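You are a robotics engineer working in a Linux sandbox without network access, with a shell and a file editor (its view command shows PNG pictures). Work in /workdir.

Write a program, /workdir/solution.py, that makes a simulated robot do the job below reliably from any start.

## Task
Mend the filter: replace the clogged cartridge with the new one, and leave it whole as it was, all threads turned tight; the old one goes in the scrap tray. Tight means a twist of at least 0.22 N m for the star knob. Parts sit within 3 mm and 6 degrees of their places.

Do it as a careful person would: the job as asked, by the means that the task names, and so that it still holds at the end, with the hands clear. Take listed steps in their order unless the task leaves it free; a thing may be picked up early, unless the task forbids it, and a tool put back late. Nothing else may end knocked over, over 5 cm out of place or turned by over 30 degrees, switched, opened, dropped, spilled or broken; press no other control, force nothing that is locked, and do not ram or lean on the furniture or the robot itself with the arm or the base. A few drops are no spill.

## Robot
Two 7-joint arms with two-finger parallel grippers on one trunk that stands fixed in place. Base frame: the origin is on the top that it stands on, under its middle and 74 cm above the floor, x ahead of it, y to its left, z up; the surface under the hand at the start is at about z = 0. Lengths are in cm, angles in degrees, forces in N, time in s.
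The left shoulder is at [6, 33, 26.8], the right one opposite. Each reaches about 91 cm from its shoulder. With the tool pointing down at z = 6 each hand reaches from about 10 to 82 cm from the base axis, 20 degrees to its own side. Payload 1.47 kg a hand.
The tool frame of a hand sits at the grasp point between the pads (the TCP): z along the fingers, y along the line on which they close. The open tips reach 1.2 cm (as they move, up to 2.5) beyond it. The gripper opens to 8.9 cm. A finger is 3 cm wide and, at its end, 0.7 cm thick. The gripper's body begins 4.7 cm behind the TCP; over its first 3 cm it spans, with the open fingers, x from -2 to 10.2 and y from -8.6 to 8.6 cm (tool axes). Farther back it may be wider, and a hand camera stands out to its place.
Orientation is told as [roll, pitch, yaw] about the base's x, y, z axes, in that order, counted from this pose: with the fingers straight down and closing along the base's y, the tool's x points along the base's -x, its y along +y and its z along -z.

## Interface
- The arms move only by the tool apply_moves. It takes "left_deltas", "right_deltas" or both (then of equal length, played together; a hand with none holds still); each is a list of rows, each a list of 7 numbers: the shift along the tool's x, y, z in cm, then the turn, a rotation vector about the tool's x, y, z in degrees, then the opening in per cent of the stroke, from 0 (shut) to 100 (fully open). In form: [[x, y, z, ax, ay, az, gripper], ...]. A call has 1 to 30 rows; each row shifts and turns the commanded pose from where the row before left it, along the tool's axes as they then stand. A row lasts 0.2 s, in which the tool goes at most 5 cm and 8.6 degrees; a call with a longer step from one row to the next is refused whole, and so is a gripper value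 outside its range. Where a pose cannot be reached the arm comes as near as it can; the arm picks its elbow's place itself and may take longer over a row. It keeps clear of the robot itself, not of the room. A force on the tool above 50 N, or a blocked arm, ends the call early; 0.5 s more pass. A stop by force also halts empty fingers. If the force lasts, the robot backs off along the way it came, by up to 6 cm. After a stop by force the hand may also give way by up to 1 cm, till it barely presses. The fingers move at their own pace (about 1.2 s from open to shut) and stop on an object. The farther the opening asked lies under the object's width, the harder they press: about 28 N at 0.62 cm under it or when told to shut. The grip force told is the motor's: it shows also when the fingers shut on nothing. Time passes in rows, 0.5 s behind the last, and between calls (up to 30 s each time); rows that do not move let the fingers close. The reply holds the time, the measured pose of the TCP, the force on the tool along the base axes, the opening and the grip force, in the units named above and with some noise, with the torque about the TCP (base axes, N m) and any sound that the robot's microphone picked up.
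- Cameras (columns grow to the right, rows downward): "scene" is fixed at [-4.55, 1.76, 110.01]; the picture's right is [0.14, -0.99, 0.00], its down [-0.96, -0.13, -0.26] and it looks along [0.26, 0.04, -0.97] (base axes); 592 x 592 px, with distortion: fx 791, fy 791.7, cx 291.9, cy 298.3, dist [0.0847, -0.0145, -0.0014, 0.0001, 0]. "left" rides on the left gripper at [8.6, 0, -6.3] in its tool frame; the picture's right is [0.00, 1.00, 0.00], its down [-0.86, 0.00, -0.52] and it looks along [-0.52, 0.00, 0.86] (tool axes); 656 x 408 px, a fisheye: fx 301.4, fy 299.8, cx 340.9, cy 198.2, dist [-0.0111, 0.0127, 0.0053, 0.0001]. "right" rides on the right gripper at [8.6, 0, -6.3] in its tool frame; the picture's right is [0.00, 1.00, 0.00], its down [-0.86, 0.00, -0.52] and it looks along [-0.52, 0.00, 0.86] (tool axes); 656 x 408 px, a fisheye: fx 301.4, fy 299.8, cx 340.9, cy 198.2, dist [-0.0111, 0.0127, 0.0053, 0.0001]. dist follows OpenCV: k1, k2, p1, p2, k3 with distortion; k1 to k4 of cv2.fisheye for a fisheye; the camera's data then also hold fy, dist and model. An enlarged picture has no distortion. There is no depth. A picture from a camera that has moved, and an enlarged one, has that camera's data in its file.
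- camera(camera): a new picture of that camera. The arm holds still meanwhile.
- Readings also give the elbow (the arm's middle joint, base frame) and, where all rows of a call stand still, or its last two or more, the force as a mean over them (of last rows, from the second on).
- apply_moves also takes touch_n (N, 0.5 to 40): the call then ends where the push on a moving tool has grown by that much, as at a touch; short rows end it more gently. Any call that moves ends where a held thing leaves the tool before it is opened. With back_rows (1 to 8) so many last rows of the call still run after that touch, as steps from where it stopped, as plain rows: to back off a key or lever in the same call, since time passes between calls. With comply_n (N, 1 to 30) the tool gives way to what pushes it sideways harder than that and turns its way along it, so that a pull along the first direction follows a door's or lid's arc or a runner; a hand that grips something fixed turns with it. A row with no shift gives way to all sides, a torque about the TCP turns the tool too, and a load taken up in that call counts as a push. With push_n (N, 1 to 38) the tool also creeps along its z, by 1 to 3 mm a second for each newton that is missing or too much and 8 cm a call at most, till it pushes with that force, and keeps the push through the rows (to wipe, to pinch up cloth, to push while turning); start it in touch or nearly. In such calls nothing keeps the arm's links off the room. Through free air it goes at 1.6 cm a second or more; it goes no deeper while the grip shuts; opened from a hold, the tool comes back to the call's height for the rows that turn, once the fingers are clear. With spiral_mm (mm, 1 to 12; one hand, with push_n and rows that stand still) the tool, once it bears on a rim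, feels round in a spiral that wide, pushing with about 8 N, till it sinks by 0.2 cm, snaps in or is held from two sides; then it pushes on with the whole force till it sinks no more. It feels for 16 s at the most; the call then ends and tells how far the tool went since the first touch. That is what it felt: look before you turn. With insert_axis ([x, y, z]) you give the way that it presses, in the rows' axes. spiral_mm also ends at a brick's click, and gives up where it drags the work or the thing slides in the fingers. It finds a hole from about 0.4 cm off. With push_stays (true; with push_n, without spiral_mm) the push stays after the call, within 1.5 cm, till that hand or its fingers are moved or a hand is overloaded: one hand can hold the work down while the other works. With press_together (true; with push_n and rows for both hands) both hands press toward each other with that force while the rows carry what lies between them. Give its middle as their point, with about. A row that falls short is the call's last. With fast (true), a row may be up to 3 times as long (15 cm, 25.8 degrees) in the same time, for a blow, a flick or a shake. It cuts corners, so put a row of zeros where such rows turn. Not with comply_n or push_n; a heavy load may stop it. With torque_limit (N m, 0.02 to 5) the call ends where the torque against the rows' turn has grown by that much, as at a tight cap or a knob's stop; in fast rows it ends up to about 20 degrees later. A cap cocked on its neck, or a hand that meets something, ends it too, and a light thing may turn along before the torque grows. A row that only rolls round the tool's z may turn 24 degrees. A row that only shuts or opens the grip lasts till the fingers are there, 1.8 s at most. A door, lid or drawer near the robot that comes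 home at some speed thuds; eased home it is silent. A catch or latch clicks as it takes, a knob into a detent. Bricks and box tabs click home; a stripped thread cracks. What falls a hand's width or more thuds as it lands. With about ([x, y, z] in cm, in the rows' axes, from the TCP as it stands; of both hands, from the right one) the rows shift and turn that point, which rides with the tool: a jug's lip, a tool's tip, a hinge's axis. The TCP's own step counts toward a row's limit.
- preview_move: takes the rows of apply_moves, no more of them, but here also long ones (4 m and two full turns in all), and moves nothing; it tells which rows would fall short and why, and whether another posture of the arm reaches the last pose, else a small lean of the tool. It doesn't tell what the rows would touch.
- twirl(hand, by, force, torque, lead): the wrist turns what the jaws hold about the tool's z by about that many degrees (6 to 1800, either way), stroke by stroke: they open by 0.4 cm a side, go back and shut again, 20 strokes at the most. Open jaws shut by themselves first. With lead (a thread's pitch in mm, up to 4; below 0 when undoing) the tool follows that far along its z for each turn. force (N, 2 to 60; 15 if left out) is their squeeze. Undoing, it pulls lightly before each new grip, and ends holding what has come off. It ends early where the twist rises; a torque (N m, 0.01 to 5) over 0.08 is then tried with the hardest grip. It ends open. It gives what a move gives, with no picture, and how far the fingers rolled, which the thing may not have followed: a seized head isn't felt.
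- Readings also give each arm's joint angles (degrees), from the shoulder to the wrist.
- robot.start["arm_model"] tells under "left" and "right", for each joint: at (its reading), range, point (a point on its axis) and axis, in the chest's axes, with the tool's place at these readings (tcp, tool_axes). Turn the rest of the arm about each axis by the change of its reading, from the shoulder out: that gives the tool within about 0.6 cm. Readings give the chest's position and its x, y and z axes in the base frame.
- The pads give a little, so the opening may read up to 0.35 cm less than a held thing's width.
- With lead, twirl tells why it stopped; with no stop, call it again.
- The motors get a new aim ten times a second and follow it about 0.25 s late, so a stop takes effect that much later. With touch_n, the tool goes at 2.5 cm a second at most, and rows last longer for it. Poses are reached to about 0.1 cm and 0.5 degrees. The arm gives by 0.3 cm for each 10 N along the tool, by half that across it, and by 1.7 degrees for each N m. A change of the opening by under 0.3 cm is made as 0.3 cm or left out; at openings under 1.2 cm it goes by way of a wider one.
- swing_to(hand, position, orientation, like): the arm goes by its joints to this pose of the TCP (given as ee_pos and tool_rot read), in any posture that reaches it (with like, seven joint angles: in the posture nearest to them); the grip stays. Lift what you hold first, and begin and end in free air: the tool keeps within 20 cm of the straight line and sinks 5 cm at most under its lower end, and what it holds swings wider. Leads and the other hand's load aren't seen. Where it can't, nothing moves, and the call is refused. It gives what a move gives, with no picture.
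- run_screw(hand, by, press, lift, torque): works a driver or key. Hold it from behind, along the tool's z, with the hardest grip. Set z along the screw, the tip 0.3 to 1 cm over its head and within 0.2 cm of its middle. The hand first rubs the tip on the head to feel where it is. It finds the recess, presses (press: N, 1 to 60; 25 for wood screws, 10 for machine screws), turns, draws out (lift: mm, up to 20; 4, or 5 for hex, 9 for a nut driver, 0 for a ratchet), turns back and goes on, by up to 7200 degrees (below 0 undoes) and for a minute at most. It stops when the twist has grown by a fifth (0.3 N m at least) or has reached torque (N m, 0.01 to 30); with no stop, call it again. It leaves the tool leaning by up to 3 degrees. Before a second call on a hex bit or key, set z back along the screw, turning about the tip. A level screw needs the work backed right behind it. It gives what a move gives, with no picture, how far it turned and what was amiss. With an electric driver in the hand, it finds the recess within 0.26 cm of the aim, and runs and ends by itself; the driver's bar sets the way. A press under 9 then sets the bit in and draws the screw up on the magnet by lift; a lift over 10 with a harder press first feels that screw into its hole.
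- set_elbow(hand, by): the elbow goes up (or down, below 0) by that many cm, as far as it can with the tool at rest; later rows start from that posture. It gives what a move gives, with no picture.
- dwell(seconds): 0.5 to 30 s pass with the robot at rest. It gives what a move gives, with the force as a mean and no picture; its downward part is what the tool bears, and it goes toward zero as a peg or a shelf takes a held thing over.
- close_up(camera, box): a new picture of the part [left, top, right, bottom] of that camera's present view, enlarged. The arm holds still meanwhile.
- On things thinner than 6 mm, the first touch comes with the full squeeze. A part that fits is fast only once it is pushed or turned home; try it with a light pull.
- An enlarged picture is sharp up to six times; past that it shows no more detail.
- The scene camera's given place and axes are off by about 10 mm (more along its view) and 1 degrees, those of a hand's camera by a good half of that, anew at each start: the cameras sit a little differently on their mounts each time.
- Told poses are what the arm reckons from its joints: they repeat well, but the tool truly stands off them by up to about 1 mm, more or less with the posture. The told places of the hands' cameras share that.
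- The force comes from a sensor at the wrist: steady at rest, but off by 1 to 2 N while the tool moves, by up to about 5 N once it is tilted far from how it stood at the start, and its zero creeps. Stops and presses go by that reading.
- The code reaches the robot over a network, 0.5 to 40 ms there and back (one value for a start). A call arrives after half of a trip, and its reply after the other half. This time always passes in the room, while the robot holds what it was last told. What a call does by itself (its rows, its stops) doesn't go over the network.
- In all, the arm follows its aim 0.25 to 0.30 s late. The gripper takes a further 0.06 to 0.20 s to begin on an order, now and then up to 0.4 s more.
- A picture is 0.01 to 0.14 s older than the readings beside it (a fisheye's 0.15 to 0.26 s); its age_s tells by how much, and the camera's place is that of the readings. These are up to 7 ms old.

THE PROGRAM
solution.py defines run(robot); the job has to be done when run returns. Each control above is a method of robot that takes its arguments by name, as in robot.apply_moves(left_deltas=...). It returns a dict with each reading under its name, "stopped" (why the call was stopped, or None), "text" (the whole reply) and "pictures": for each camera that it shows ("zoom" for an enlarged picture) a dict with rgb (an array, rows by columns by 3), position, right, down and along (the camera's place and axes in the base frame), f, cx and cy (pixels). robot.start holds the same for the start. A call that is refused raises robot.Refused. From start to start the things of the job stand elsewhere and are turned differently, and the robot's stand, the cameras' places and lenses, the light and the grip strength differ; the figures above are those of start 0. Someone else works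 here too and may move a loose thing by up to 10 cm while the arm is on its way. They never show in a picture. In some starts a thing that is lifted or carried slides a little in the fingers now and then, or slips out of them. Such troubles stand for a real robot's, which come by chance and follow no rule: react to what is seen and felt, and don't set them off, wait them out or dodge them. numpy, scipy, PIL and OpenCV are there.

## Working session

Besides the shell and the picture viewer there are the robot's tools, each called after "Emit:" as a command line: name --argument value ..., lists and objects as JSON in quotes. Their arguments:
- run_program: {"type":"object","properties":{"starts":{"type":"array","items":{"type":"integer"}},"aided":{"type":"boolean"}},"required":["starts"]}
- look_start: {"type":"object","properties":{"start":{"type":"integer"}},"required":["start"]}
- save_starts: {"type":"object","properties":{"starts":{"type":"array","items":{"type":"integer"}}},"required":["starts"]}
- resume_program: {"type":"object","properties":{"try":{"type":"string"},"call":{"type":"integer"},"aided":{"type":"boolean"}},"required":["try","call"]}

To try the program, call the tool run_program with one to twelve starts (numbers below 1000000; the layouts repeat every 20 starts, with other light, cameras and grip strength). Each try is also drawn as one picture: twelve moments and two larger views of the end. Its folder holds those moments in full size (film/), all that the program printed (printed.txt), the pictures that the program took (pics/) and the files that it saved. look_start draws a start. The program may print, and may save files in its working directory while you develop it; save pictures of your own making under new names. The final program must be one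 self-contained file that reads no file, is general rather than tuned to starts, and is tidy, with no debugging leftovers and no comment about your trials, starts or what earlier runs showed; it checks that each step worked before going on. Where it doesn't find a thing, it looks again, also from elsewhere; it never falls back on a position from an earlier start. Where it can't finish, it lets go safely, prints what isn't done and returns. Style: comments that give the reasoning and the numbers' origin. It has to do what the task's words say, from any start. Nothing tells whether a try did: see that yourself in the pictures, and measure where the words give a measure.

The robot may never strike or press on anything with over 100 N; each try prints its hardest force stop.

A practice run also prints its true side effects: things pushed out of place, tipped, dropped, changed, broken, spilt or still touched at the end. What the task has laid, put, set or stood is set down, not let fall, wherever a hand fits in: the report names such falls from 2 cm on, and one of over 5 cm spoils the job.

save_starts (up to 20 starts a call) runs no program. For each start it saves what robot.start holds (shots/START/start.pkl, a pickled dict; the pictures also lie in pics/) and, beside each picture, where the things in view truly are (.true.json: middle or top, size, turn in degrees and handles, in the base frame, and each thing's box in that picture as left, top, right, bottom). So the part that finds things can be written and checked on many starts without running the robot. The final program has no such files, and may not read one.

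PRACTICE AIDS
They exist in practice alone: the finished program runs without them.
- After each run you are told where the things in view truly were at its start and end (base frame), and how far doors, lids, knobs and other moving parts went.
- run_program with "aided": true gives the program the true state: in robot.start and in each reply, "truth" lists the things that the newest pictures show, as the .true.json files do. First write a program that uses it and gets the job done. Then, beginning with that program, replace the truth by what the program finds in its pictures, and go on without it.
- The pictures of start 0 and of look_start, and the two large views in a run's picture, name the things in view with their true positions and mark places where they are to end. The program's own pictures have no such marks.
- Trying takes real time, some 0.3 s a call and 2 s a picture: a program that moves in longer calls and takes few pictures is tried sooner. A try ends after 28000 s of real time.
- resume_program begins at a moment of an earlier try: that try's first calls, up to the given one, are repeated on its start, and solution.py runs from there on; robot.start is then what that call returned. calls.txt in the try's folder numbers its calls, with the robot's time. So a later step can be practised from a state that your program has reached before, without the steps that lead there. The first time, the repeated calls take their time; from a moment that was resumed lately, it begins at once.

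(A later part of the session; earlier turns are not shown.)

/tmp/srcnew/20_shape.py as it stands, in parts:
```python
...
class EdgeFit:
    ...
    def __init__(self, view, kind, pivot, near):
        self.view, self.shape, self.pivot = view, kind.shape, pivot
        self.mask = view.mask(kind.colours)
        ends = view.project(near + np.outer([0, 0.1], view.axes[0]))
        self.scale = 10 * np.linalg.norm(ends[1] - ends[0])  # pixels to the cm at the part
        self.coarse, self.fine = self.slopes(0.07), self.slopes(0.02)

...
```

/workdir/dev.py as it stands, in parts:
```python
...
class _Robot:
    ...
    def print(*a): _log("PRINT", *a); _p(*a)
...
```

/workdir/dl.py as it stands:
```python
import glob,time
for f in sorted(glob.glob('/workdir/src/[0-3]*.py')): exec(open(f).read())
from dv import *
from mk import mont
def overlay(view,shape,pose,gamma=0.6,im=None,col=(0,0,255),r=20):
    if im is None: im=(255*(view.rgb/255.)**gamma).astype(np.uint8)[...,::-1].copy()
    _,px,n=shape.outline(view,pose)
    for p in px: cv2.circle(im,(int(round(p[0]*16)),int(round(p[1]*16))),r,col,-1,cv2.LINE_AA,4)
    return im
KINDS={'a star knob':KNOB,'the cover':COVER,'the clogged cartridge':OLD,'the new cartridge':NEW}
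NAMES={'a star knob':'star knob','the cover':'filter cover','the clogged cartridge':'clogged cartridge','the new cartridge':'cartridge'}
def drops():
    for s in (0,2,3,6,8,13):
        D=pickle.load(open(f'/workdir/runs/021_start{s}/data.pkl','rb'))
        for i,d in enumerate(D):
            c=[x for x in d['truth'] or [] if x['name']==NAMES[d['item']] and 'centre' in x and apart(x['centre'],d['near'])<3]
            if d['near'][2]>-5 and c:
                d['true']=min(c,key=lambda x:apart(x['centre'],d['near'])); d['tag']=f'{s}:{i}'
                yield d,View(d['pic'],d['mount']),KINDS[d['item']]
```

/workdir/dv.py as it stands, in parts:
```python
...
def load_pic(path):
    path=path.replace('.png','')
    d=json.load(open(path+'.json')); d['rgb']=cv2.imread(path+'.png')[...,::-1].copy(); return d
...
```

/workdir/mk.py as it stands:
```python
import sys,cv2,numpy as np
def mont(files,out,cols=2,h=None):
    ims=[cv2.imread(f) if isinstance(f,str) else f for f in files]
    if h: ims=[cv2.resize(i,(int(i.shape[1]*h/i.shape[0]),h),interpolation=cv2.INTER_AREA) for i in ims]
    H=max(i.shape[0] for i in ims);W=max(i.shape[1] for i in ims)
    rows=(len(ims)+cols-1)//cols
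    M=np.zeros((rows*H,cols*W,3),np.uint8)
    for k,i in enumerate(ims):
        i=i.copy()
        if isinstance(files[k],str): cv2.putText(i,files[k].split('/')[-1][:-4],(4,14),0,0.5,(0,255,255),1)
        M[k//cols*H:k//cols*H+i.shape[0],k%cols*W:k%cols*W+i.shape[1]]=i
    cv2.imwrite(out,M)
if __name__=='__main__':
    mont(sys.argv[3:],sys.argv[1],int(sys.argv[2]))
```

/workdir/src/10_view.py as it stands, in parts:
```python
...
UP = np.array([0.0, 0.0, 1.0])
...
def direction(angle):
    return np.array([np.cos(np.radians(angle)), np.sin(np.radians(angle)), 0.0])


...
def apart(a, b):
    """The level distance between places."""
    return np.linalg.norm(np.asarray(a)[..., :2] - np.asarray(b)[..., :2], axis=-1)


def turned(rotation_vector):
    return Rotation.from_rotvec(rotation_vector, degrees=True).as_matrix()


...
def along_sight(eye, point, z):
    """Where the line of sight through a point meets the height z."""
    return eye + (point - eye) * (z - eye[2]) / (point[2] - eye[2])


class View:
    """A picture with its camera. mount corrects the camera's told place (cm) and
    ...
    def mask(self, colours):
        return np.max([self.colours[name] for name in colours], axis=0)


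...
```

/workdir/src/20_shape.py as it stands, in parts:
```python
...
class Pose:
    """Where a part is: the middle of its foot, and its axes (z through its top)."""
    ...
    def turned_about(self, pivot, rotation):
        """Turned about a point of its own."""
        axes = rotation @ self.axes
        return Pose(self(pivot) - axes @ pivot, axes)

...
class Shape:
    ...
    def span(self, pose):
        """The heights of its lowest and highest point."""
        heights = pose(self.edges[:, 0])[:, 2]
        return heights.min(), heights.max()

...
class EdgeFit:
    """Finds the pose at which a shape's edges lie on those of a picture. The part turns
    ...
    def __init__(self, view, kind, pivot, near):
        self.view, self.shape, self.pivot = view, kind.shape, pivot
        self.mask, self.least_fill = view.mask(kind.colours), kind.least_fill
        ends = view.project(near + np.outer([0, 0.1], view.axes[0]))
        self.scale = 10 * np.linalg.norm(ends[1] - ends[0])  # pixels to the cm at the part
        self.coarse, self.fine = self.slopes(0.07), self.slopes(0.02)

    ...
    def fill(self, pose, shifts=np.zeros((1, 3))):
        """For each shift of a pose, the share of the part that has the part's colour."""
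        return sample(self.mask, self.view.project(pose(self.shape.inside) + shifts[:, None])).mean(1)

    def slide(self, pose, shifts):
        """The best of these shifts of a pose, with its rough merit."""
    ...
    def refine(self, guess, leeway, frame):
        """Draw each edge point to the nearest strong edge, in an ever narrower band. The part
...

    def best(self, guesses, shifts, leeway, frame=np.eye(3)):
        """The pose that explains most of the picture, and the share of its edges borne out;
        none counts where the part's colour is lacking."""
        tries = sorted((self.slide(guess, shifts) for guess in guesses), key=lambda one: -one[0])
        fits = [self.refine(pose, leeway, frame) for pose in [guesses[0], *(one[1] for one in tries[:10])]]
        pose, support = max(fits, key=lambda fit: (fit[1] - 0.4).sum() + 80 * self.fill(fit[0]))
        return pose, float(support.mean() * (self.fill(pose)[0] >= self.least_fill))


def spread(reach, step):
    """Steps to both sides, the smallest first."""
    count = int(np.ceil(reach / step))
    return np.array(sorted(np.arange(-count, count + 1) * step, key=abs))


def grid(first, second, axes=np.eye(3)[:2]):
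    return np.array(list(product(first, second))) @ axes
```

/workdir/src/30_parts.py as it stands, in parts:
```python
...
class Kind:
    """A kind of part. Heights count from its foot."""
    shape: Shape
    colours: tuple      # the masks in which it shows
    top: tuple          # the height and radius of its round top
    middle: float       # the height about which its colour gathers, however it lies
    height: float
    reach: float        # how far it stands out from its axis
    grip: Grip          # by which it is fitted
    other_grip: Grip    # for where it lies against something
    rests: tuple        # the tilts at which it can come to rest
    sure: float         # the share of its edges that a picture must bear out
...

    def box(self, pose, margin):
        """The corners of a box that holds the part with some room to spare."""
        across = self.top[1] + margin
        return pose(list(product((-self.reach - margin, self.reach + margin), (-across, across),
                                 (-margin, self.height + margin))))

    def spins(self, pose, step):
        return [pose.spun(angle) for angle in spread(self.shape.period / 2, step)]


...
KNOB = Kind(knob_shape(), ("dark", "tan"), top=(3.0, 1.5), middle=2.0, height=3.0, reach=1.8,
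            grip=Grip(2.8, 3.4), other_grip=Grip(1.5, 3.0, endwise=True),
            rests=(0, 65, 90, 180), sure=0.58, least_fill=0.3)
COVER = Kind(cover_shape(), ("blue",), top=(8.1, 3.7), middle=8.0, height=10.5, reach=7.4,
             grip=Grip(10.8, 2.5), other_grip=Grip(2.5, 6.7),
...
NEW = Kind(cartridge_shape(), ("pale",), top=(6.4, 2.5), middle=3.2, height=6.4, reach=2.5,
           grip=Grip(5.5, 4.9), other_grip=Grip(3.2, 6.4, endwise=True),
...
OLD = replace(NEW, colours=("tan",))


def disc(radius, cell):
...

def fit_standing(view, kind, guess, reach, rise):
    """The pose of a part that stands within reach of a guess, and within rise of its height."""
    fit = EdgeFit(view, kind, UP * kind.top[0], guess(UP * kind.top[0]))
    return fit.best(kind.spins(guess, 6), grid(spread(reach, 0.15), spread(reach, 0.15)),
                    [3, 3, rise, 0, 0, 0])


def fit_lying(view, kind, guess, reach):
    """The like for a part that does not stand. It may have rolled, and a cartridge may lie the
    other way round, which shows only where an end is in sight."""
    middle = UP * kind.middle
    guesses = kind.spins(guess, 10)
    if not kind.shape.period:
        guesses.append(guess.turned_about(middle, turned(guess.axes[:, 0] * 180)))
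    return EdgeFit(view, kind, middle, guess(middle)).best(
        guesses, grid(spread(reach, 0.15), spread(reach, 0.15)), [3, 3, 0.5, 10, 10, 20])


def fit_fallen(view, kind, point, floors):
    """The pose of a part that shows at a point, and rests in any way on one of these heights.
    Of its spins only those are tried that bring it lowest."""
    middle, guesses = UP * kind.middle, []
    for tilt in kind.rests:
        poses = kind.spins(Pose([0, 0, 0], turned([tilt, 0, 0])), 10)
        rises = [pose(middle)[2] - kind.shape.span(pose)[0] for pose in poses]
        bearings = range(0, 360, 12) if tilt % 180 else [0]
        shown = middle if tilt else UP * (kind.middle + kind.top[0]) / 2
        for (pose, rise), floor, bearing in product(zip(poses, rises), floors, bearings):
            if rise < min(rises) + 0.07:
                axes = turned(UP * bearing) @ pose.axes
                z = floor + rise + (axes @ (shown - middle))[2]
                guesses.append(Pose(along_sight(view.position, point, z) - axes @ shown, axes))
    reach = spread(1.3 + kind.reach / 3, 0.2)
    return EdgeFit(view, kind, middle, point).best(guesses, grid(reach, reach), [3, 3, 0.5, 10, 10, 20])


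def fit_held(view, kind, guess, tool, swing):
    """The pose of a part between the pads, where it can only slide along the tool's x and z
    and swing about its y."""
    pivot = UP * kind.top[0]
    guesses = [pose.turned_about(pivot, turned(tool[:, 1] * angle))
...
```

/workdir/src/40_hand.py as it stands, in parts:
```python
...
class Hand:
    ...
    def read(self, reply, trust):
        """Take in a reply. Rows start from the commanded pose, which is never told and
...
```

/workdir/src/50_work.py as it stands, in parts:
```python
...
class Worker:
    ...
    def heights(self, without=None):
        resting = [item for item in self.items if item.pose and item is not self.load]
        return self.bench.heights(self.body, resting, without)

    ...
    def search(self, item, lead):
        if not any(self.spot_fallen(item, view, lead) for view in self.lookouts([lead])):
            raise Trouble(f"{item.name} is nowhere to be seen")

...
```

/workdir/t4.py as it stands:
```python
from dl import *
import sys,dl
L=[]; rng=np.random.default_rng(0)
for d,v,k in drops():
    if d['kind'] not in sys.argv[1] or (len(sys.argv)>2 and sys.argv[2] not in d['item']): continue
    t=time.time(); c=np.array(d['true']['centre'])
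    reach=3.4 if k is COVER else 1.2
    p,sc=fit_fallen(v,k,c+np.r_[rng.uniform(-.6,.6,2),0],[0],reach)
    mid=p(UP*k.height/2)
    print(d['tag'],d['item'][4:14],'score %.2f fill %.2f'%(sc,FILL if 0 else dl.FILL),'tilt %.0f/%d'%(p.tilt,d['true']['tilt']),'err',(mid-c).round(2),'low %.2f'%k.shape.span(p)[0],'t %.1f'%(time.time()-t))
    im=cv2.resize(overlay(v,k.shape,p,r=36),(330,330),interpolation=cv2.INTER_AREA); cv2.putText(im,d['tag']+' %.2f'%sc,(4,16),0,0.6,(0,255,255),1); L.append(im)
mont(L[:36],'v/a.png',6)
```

View /workdir/v/a.png

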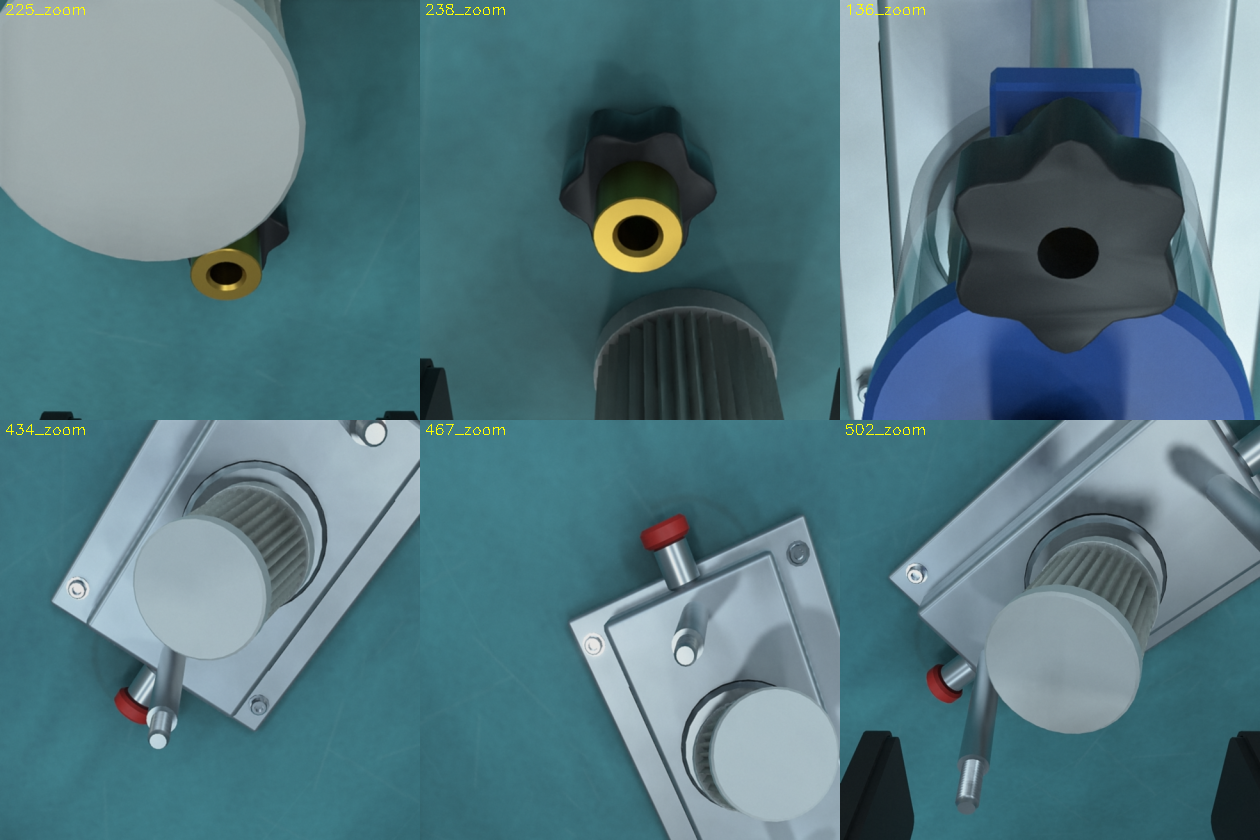

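```bash
cd /workdir && python - <<'E'
s=open('src/30_parts.py').read()
s=s.replace('''    rests: tuple        # the tilts at which it can come to rest
''','''    rests: tuple        # the tilts at which it can rest on a level top
    propped: tuple      # more tilts to try, for where it leans on something
''')
s=s.replace("rests=(0, 65, 90, 180), sure=0.58, least_fill=0.3)","rests=(0, 65, 90, 180), propped=(20,), sure=0.58)")
s=s.replace("rests=(0, 88, 135), sure=0.33, least_fill=0.5)","rests=(0, 88, 135), propped=(18,), sure=0.33, least_fill=0.5)")
s=s.replace("rests=(0, 90, 180), sure=0.58, least_fill=0)","rests=(0, 90, 180), propped=(18, 40, 68, 112), sure=0.58)")
s=s.replace('''    least_fill: float   # the share of it that shows in its colour, even in the hand's shadow
''','''    least_fill: float = 0  # the share of it that shows in its colour, even in the hand's shadow
''')
s=s.replace('''    for tilt in kind.rests:
''','''    for tilt in kind.rests + kind.propped:
''')
s=s.replace('''        bearings = range(0, 360, 12) if tilt % 180 else [0]
''','''        bearings = np.linspace(0, 360, 1 + int(30 * np.sin(np.radians(tilt))), endpoint=False)
''')
s=s.replace('''        shown = middle if tilt else UP * (kind.middle + kind.top[0]) / 2
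''','')
s=s.replace('''                z = floor + rise + (axes @ (shown - middle))[2]
                guesses.append(Pose(along_sight(view.position, point, z) - axes @ shown, axes))
''','''                guesses.append(Pose(along_sight(view.position, point, floor + rise) - axes @ middle, axes))
''')
open('src/30_parts.py','w').write(s)
E
cat > t8.py <<'E'
from dl import *
import re
def pic(run,call):
    P=sorted(glob.glob(f'runs/{run}/pics/*.png'))
    for l in open(f'runs/{run}/log.txt'):
        m=re.search(rf'#{call} +p(\d+)',l)
        if m: return P[int(m[1])]
run='026_start3'; st=pickle.load(open(f'runs/{run}/state_385.pkl','rb')); L=[]
for c in (392,394,415,417,452,464,501,513):
    v=View(load_pic(pic(run,c)),st['mount']['left']); t=time.time(); T=np.array([24.7,7.4,6.8])
    p,s=fit_fallen(v,NEW,np.array([24,7.2,10.]),[0,2.7,5])
    print(c,round(s,2),round(p.tilt),(p(UP*3.2)-T).round(2),round(time.time()-t,1)); L.append(overlay(v,NEW.shape,p,r=30))
mont(L,'v/a.png',4,320)
E
python t8.py; sed -i 's/,FILL if 0 else dl.FILL)/,0)/; s/fit_fallen(v,k,c+np.r_\[rng.uniform(-.6,.6,2),0\],\[0\],reach)/fit_fallen(v,k,(c if k is not COVER else c)+np.r_[rng.uniform(-.6,.6,2),0],[0])/' t4.py; python t4.py zoom | awk '{printf "%s %s %s %s t%s | ", $1,$2,$(NF>0?4:0),$0~/tilt/?gensub(/.*tilt ([0-9\/]*).*/,"\\1",1):"",$NF} NR%4==0{print ""}'
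```

```text
392 0.57 106 [-0.83 -0.44  1.8 ] 3.4
394 0.63 87 [0.12 2.57 0.45] 3.2
415 0.6 107 [1.17 1.71 1.49] 3.5
417 0.7 17 [ 0.23  0.32 -0.24] 3.2
452 0.83 2 [ 0.6   0.82 -0.75] 3.3
464 0.61 108 [-0.61  0.01  1.41] 3.4
501 0.75 19 [-0.22  0.16 -0.35] 3.2
513 0.73 18 [-0.25  0.2  -0.5 ] 3.2
0:1 ar score 65/65 t2.8 | 0:3 ar score 65/65 t2.7 | 0:5 ar score 65/65 t2.8 | 0:9 ar score 65/65 t2.7 | 
0:11 ar score 65/65 t2.9 | 0:13 ar score 65/65 t2.9 | 0:23 clogged score 90/90 t1.5 | 0:25 clogged score 89/90 t1.5 | 
0:27 clogged score 91/90 t1.4 | 0:31 new score 90/90 t1.4 | 0:33 new score 90/90 t1.4 | 0:35 new score 89/90 t1.4 | 
2:1 ar score 69/70 t2.9 | 2:3 ar score 70/70 t2.9 | 2:5 ar score 70/70 t2.9 | 2:9 ar score 178/180 t2.9 | 
2:11 ar score 179/180 t2.9 | 2:13 ar score 178/180 t2.9 | 2:17 cover 0.61 91/88 t9.7 | 2:19 cover 0.68 89/88 t10.4 | 
2:21 cover 0.56 90/88 t9.6 | 2:25 clogged score 90/90 t1.4 | 2:27 clogged score 90/90 t1.4 | 2:29 clogged score 90/90 t1.2 | 
3:1 ar score 90/90 t2.9 | 3:3 ar score 90/90 t3.0 | 3:5 ar score 88/90 t2.8 | 3:9 ar score 178/180 t2.6 | 
3:11 ar score 178/180 t2.7 | 3:13 ar score 0/180 t0.1 | 3:23 clogged score 3/0 t1.5 | 3:25 clogged score 3/0 t1.5 | 
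3:27 clogged score 1/0 t1.2 | 3:31 new score 90/90 t1.2 | 3:33 new score 91/90 t1.4 | 3:35 new score 89/90 t1.3 | 
6:1 ar score 179/180 t2.8 | 6:3 ar score 179/180 t2.8 | 6:5 ar score 179/180 t2.6 | 6:9 ar score 178/180 t2.7 | 
6:11 ar score 179/180 t2.8 | 6:13 ar score 179/180 t2.6 | 6:17 cover 0.48 89/88 t9.7 | 6:19 cover 0.51 88/88 t10.1 | 
6:21 cover 0.58 90/88 t10.0 | 6:25 clogged score 0/0 t1.5 | 6:27 clogged score 1/0 t1.5 | 6:29 clogged score 0/0 t1.5 | 
8:23 clogged score 89/90 t1.5 | 8:25 clogged score 91/90 t1.5 | 8:27 clogged score 90/90 t1.4 | 8:31 new score 90/90 t1.5 | 
8:33 new score 90/90 t1.4 | 8:35 new score 91/90 t1.2 | 13:1 ar score 91/90 t2.9 | 13:3 ar score 85/90 t3.0 | 
13:5 ar score 91/90 t2.7 | 13:17 cover 0.63 87/88 t9.7 | 13:19 cover 0.38 88/88 t8.5 | 13:21 cover 0.48 87/88 t10.0 | 
13:25 clogged score 2/0 t1.5 | 13:27 clogged score 16/0 t1.4 | 13:29 clogged score 1/0 t1.4 | 
```

View /workdir/v/a.png

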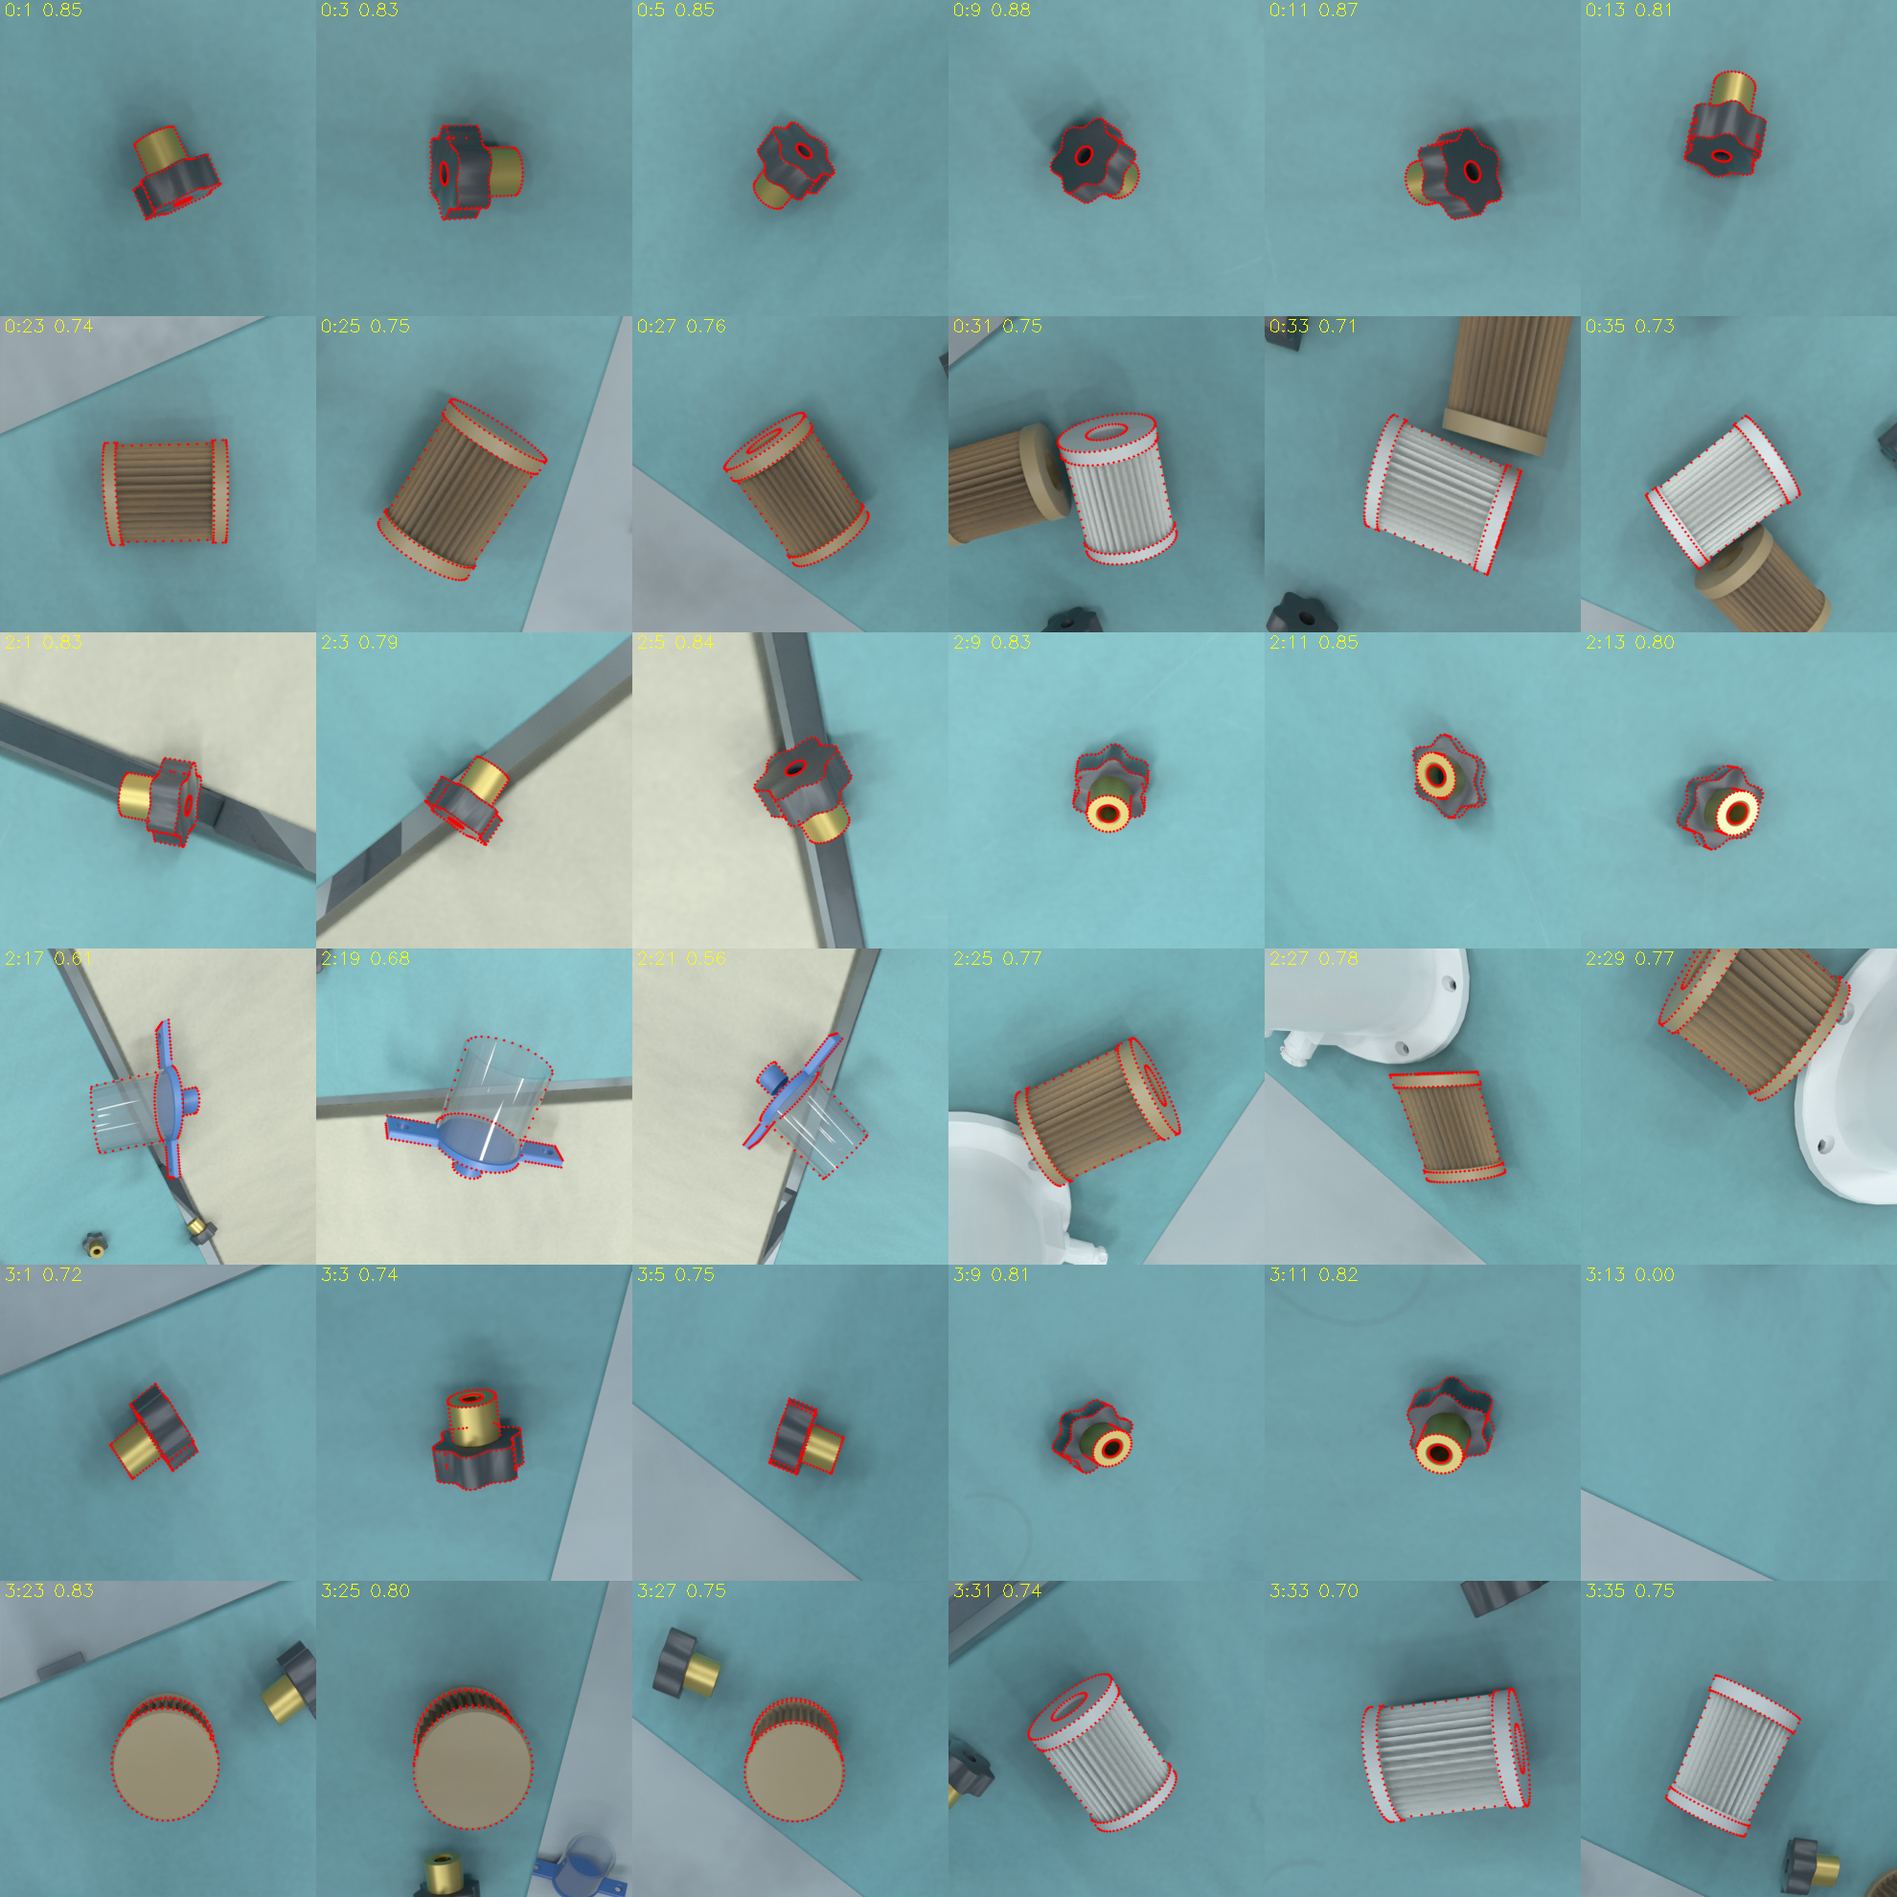

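```bash
cd /workdir && python - <<'E'
s=open('src/20_shape.py').read()
a=s.index("    def best(self"); b=s.index("def spread")
s=s[:a]+'''    def best(self, groups, shifts, leeway, frame=np.eye(3)):
        """The pose that explains most of the picture, and the share of its edges borne out;
        none counts where the part's colour is lacking. Guesses come in groups, and the most
        promising of each are followed up, as is the very first just as it is."""
        starts = [groups[0][0]]
        for guesses in groups:
            tries = sorted((self.slide(guess, shifts) for guess in guesses), key=lambda one: -one[0])
            starts += [pose for _, pose in tries[:max(3, 10 // len(groups))]]
        pose, support = max((self.refine(pose, leeway, frame) for pose in starts),
                            key=lambda fit: (fit[1] - 0.9 * self.kind.sure).sum() + 80 * self.fill(fit[0]))
        return pose, float(support.mean() * (self.fill(pose)[0] >= self.kind.least_fill))


'''+s[b:]
s=s.replace("self.view, self.shape, self.pivot = view, kind.shape, pivot","self.view, self.kind, self.shape, self.pivot = view, kind, kind.shape, pivot")
s=s.replace("self.mask, self.least_fill = view.mask(kind.colours), kind.least_fill","self.mask = view.mask(kind.colours)")
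open('src/20_shape.py','w').write(s)
s=open('src/30_parts.py').read()
a=s.index("def fit_standing")
s=s[:a]+'''def fit_standing(view, kind, guess, reach, rise):
    """The pose of a part that stands within reach of a guess, and within rise of its height."""
    top, steps = UP * kind.top[0], spread(reach, 0.15)
    return EdgeFit(view, kind, top, guess(top)).best([kind.spins(guess, 6)], grid(steps, steps), [3, 3, rise, 0, 0, 0])


def fit_lying(view, kind, guess, reach):
    """The like for a part that does not stand straight. It may have rolled; its tilt is in doubt
    if it was seen from afar; and which end of a cartridge is which shows only from some sides."""
    middle, steps = UP * kind.middle, spread(reach, 0.15)
    groups = [kind.spins(guess, 10),
              [guess.turned_about(middle, turned(12 * direction(angle))) for angle in range(0, 360, 45)]]
    if not kind.shape.period:
        groups.append([guess.turned_about(middle, turned(180 * guess.axes[:, 0]))])
    return EdgeFit(view, kind, middle, guess(middle)).best(groups, grid(steps, steps), FREE)


def fit_fallen(view, kind, point, floors):
    """The pose of a part that shows at a point, and rests in any way on one of these heights.
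    Of its spins only those are tried that bring it lowest."""
    middle, steps = UP * kind.middle, spread(1.3 + kind.reach / 3, 0.2)

    def guesses(tilt):
        poses = kind.spins(Pose([0, 0, 0], turned([tilt, 0, 0])), 10)
        rises = [pose(middle)[2] - kind.shape.span(pose)[0] for pose in poses]
        bearings = np.linspace(0, 360, 1 + int(30 * np.sin(np.radians(tilt))), endpoint=False)
        for (pose, rise), floor, bearing in product(zip(poses, rises), floors, bearings):
            if rise < min(rises) + 0.07:
                axes = turned(UP * bearing) @ pose.axes
                yield Pose(along_sight(view.position, point, floor + rise) - axes @ middle, axes)

    groups = [list(guesses(tilt)) for tilt in kind.rests + kind.propped]
    return EdgeFit(view, kind, middle, point).best(groups, grid(steps, steps), FREE)


def fit_held(view, kind, guess, tool, swing):
    """The pose of a part between the pads, where it can only slide along the tool's x and z
    and swing about its y."""
    top = UP * kind.top[0]
    guesses = [pose.turned_about(top, turned(tool[:, 1] * angle)) for angle in spread(swing, 6)
               for pose in (kind.spins(guess, 15) if kind is KNOB else [guess])]
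    shifts = grid(spread(swing / 30, 0.15), np.arange(-0.4, 2.5, 0.15), tool.T[[0, 2]])
    return EdgeFit(view, kind, top, guess(top)).best([guesses], shifts, [1, 0.2, 2, 0.3, 15, 0], tool)


'''
s=s.replace('''OLD = replace(NEW, colours=("tan",))
''','''OLD = replace(NEW, colours=("tan",))
FREE = [3, 3, 0.5, 10, 10, 20]  # the leeway of a part that lies loose, along and about x, y and z
''')
open('src/30_parts.py','w').write(s)
s=open('t4.py').read()
s=s.replace("    print(d['tag']","    if abs(p.tilt-d['true']['tilt'])>6 or apart(mid,c)>0.6 or sc<k.sure+0.08: print(d['tag']")
open('t4.py','w').write(s)
E
python t4.py zoom; python t8.py
```

```text
3:13 ar knob score 0.00 fill 0.00 tilt 0/180 err [-0.47 -0.46  0.  ] low 0.00 t 0.1
3:25 clogged ca score 0.96 fill 0.00 tilt 16/0 err [0.59 0.78 0.2 ] low -0.37 t 1.7
8:35 new cartri score 0.63 fill 0.00 tilt 91/90 err [0.09 0.1  0.08] low 0.03 t 1.5
13:19 cover score 0.38 fill 0.00 tilt 88/88 err [-0.1   0.28 -0.24] low -0.27 t 8.3
13:27 clogged ca score 0.95 fill 0.00 tilt 16/0 err [0.77 0.07 0.06] low -0.52 t 1.8
392 0.57 106 [-0.83 -0.44  1.8 ] 3.9
394 0.63 87 [0.12 2.57 0.45] 3.9
415 0.6 107 [1.17 1.71 1.49] 3.9
417 0.7 17 [ 0.23  0.32 -0.24] 3.5
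452 0.83 2 [ 0.6   0.82 -0.75] 3.6
464 0.61 108 [-0.61  0.01  1.41] 3.9
501 0.75 19 [-0.22  0.16 -0.35] 3.5
513 0.64 85 [ 0.24  0.8  -0.37] 3.5
```

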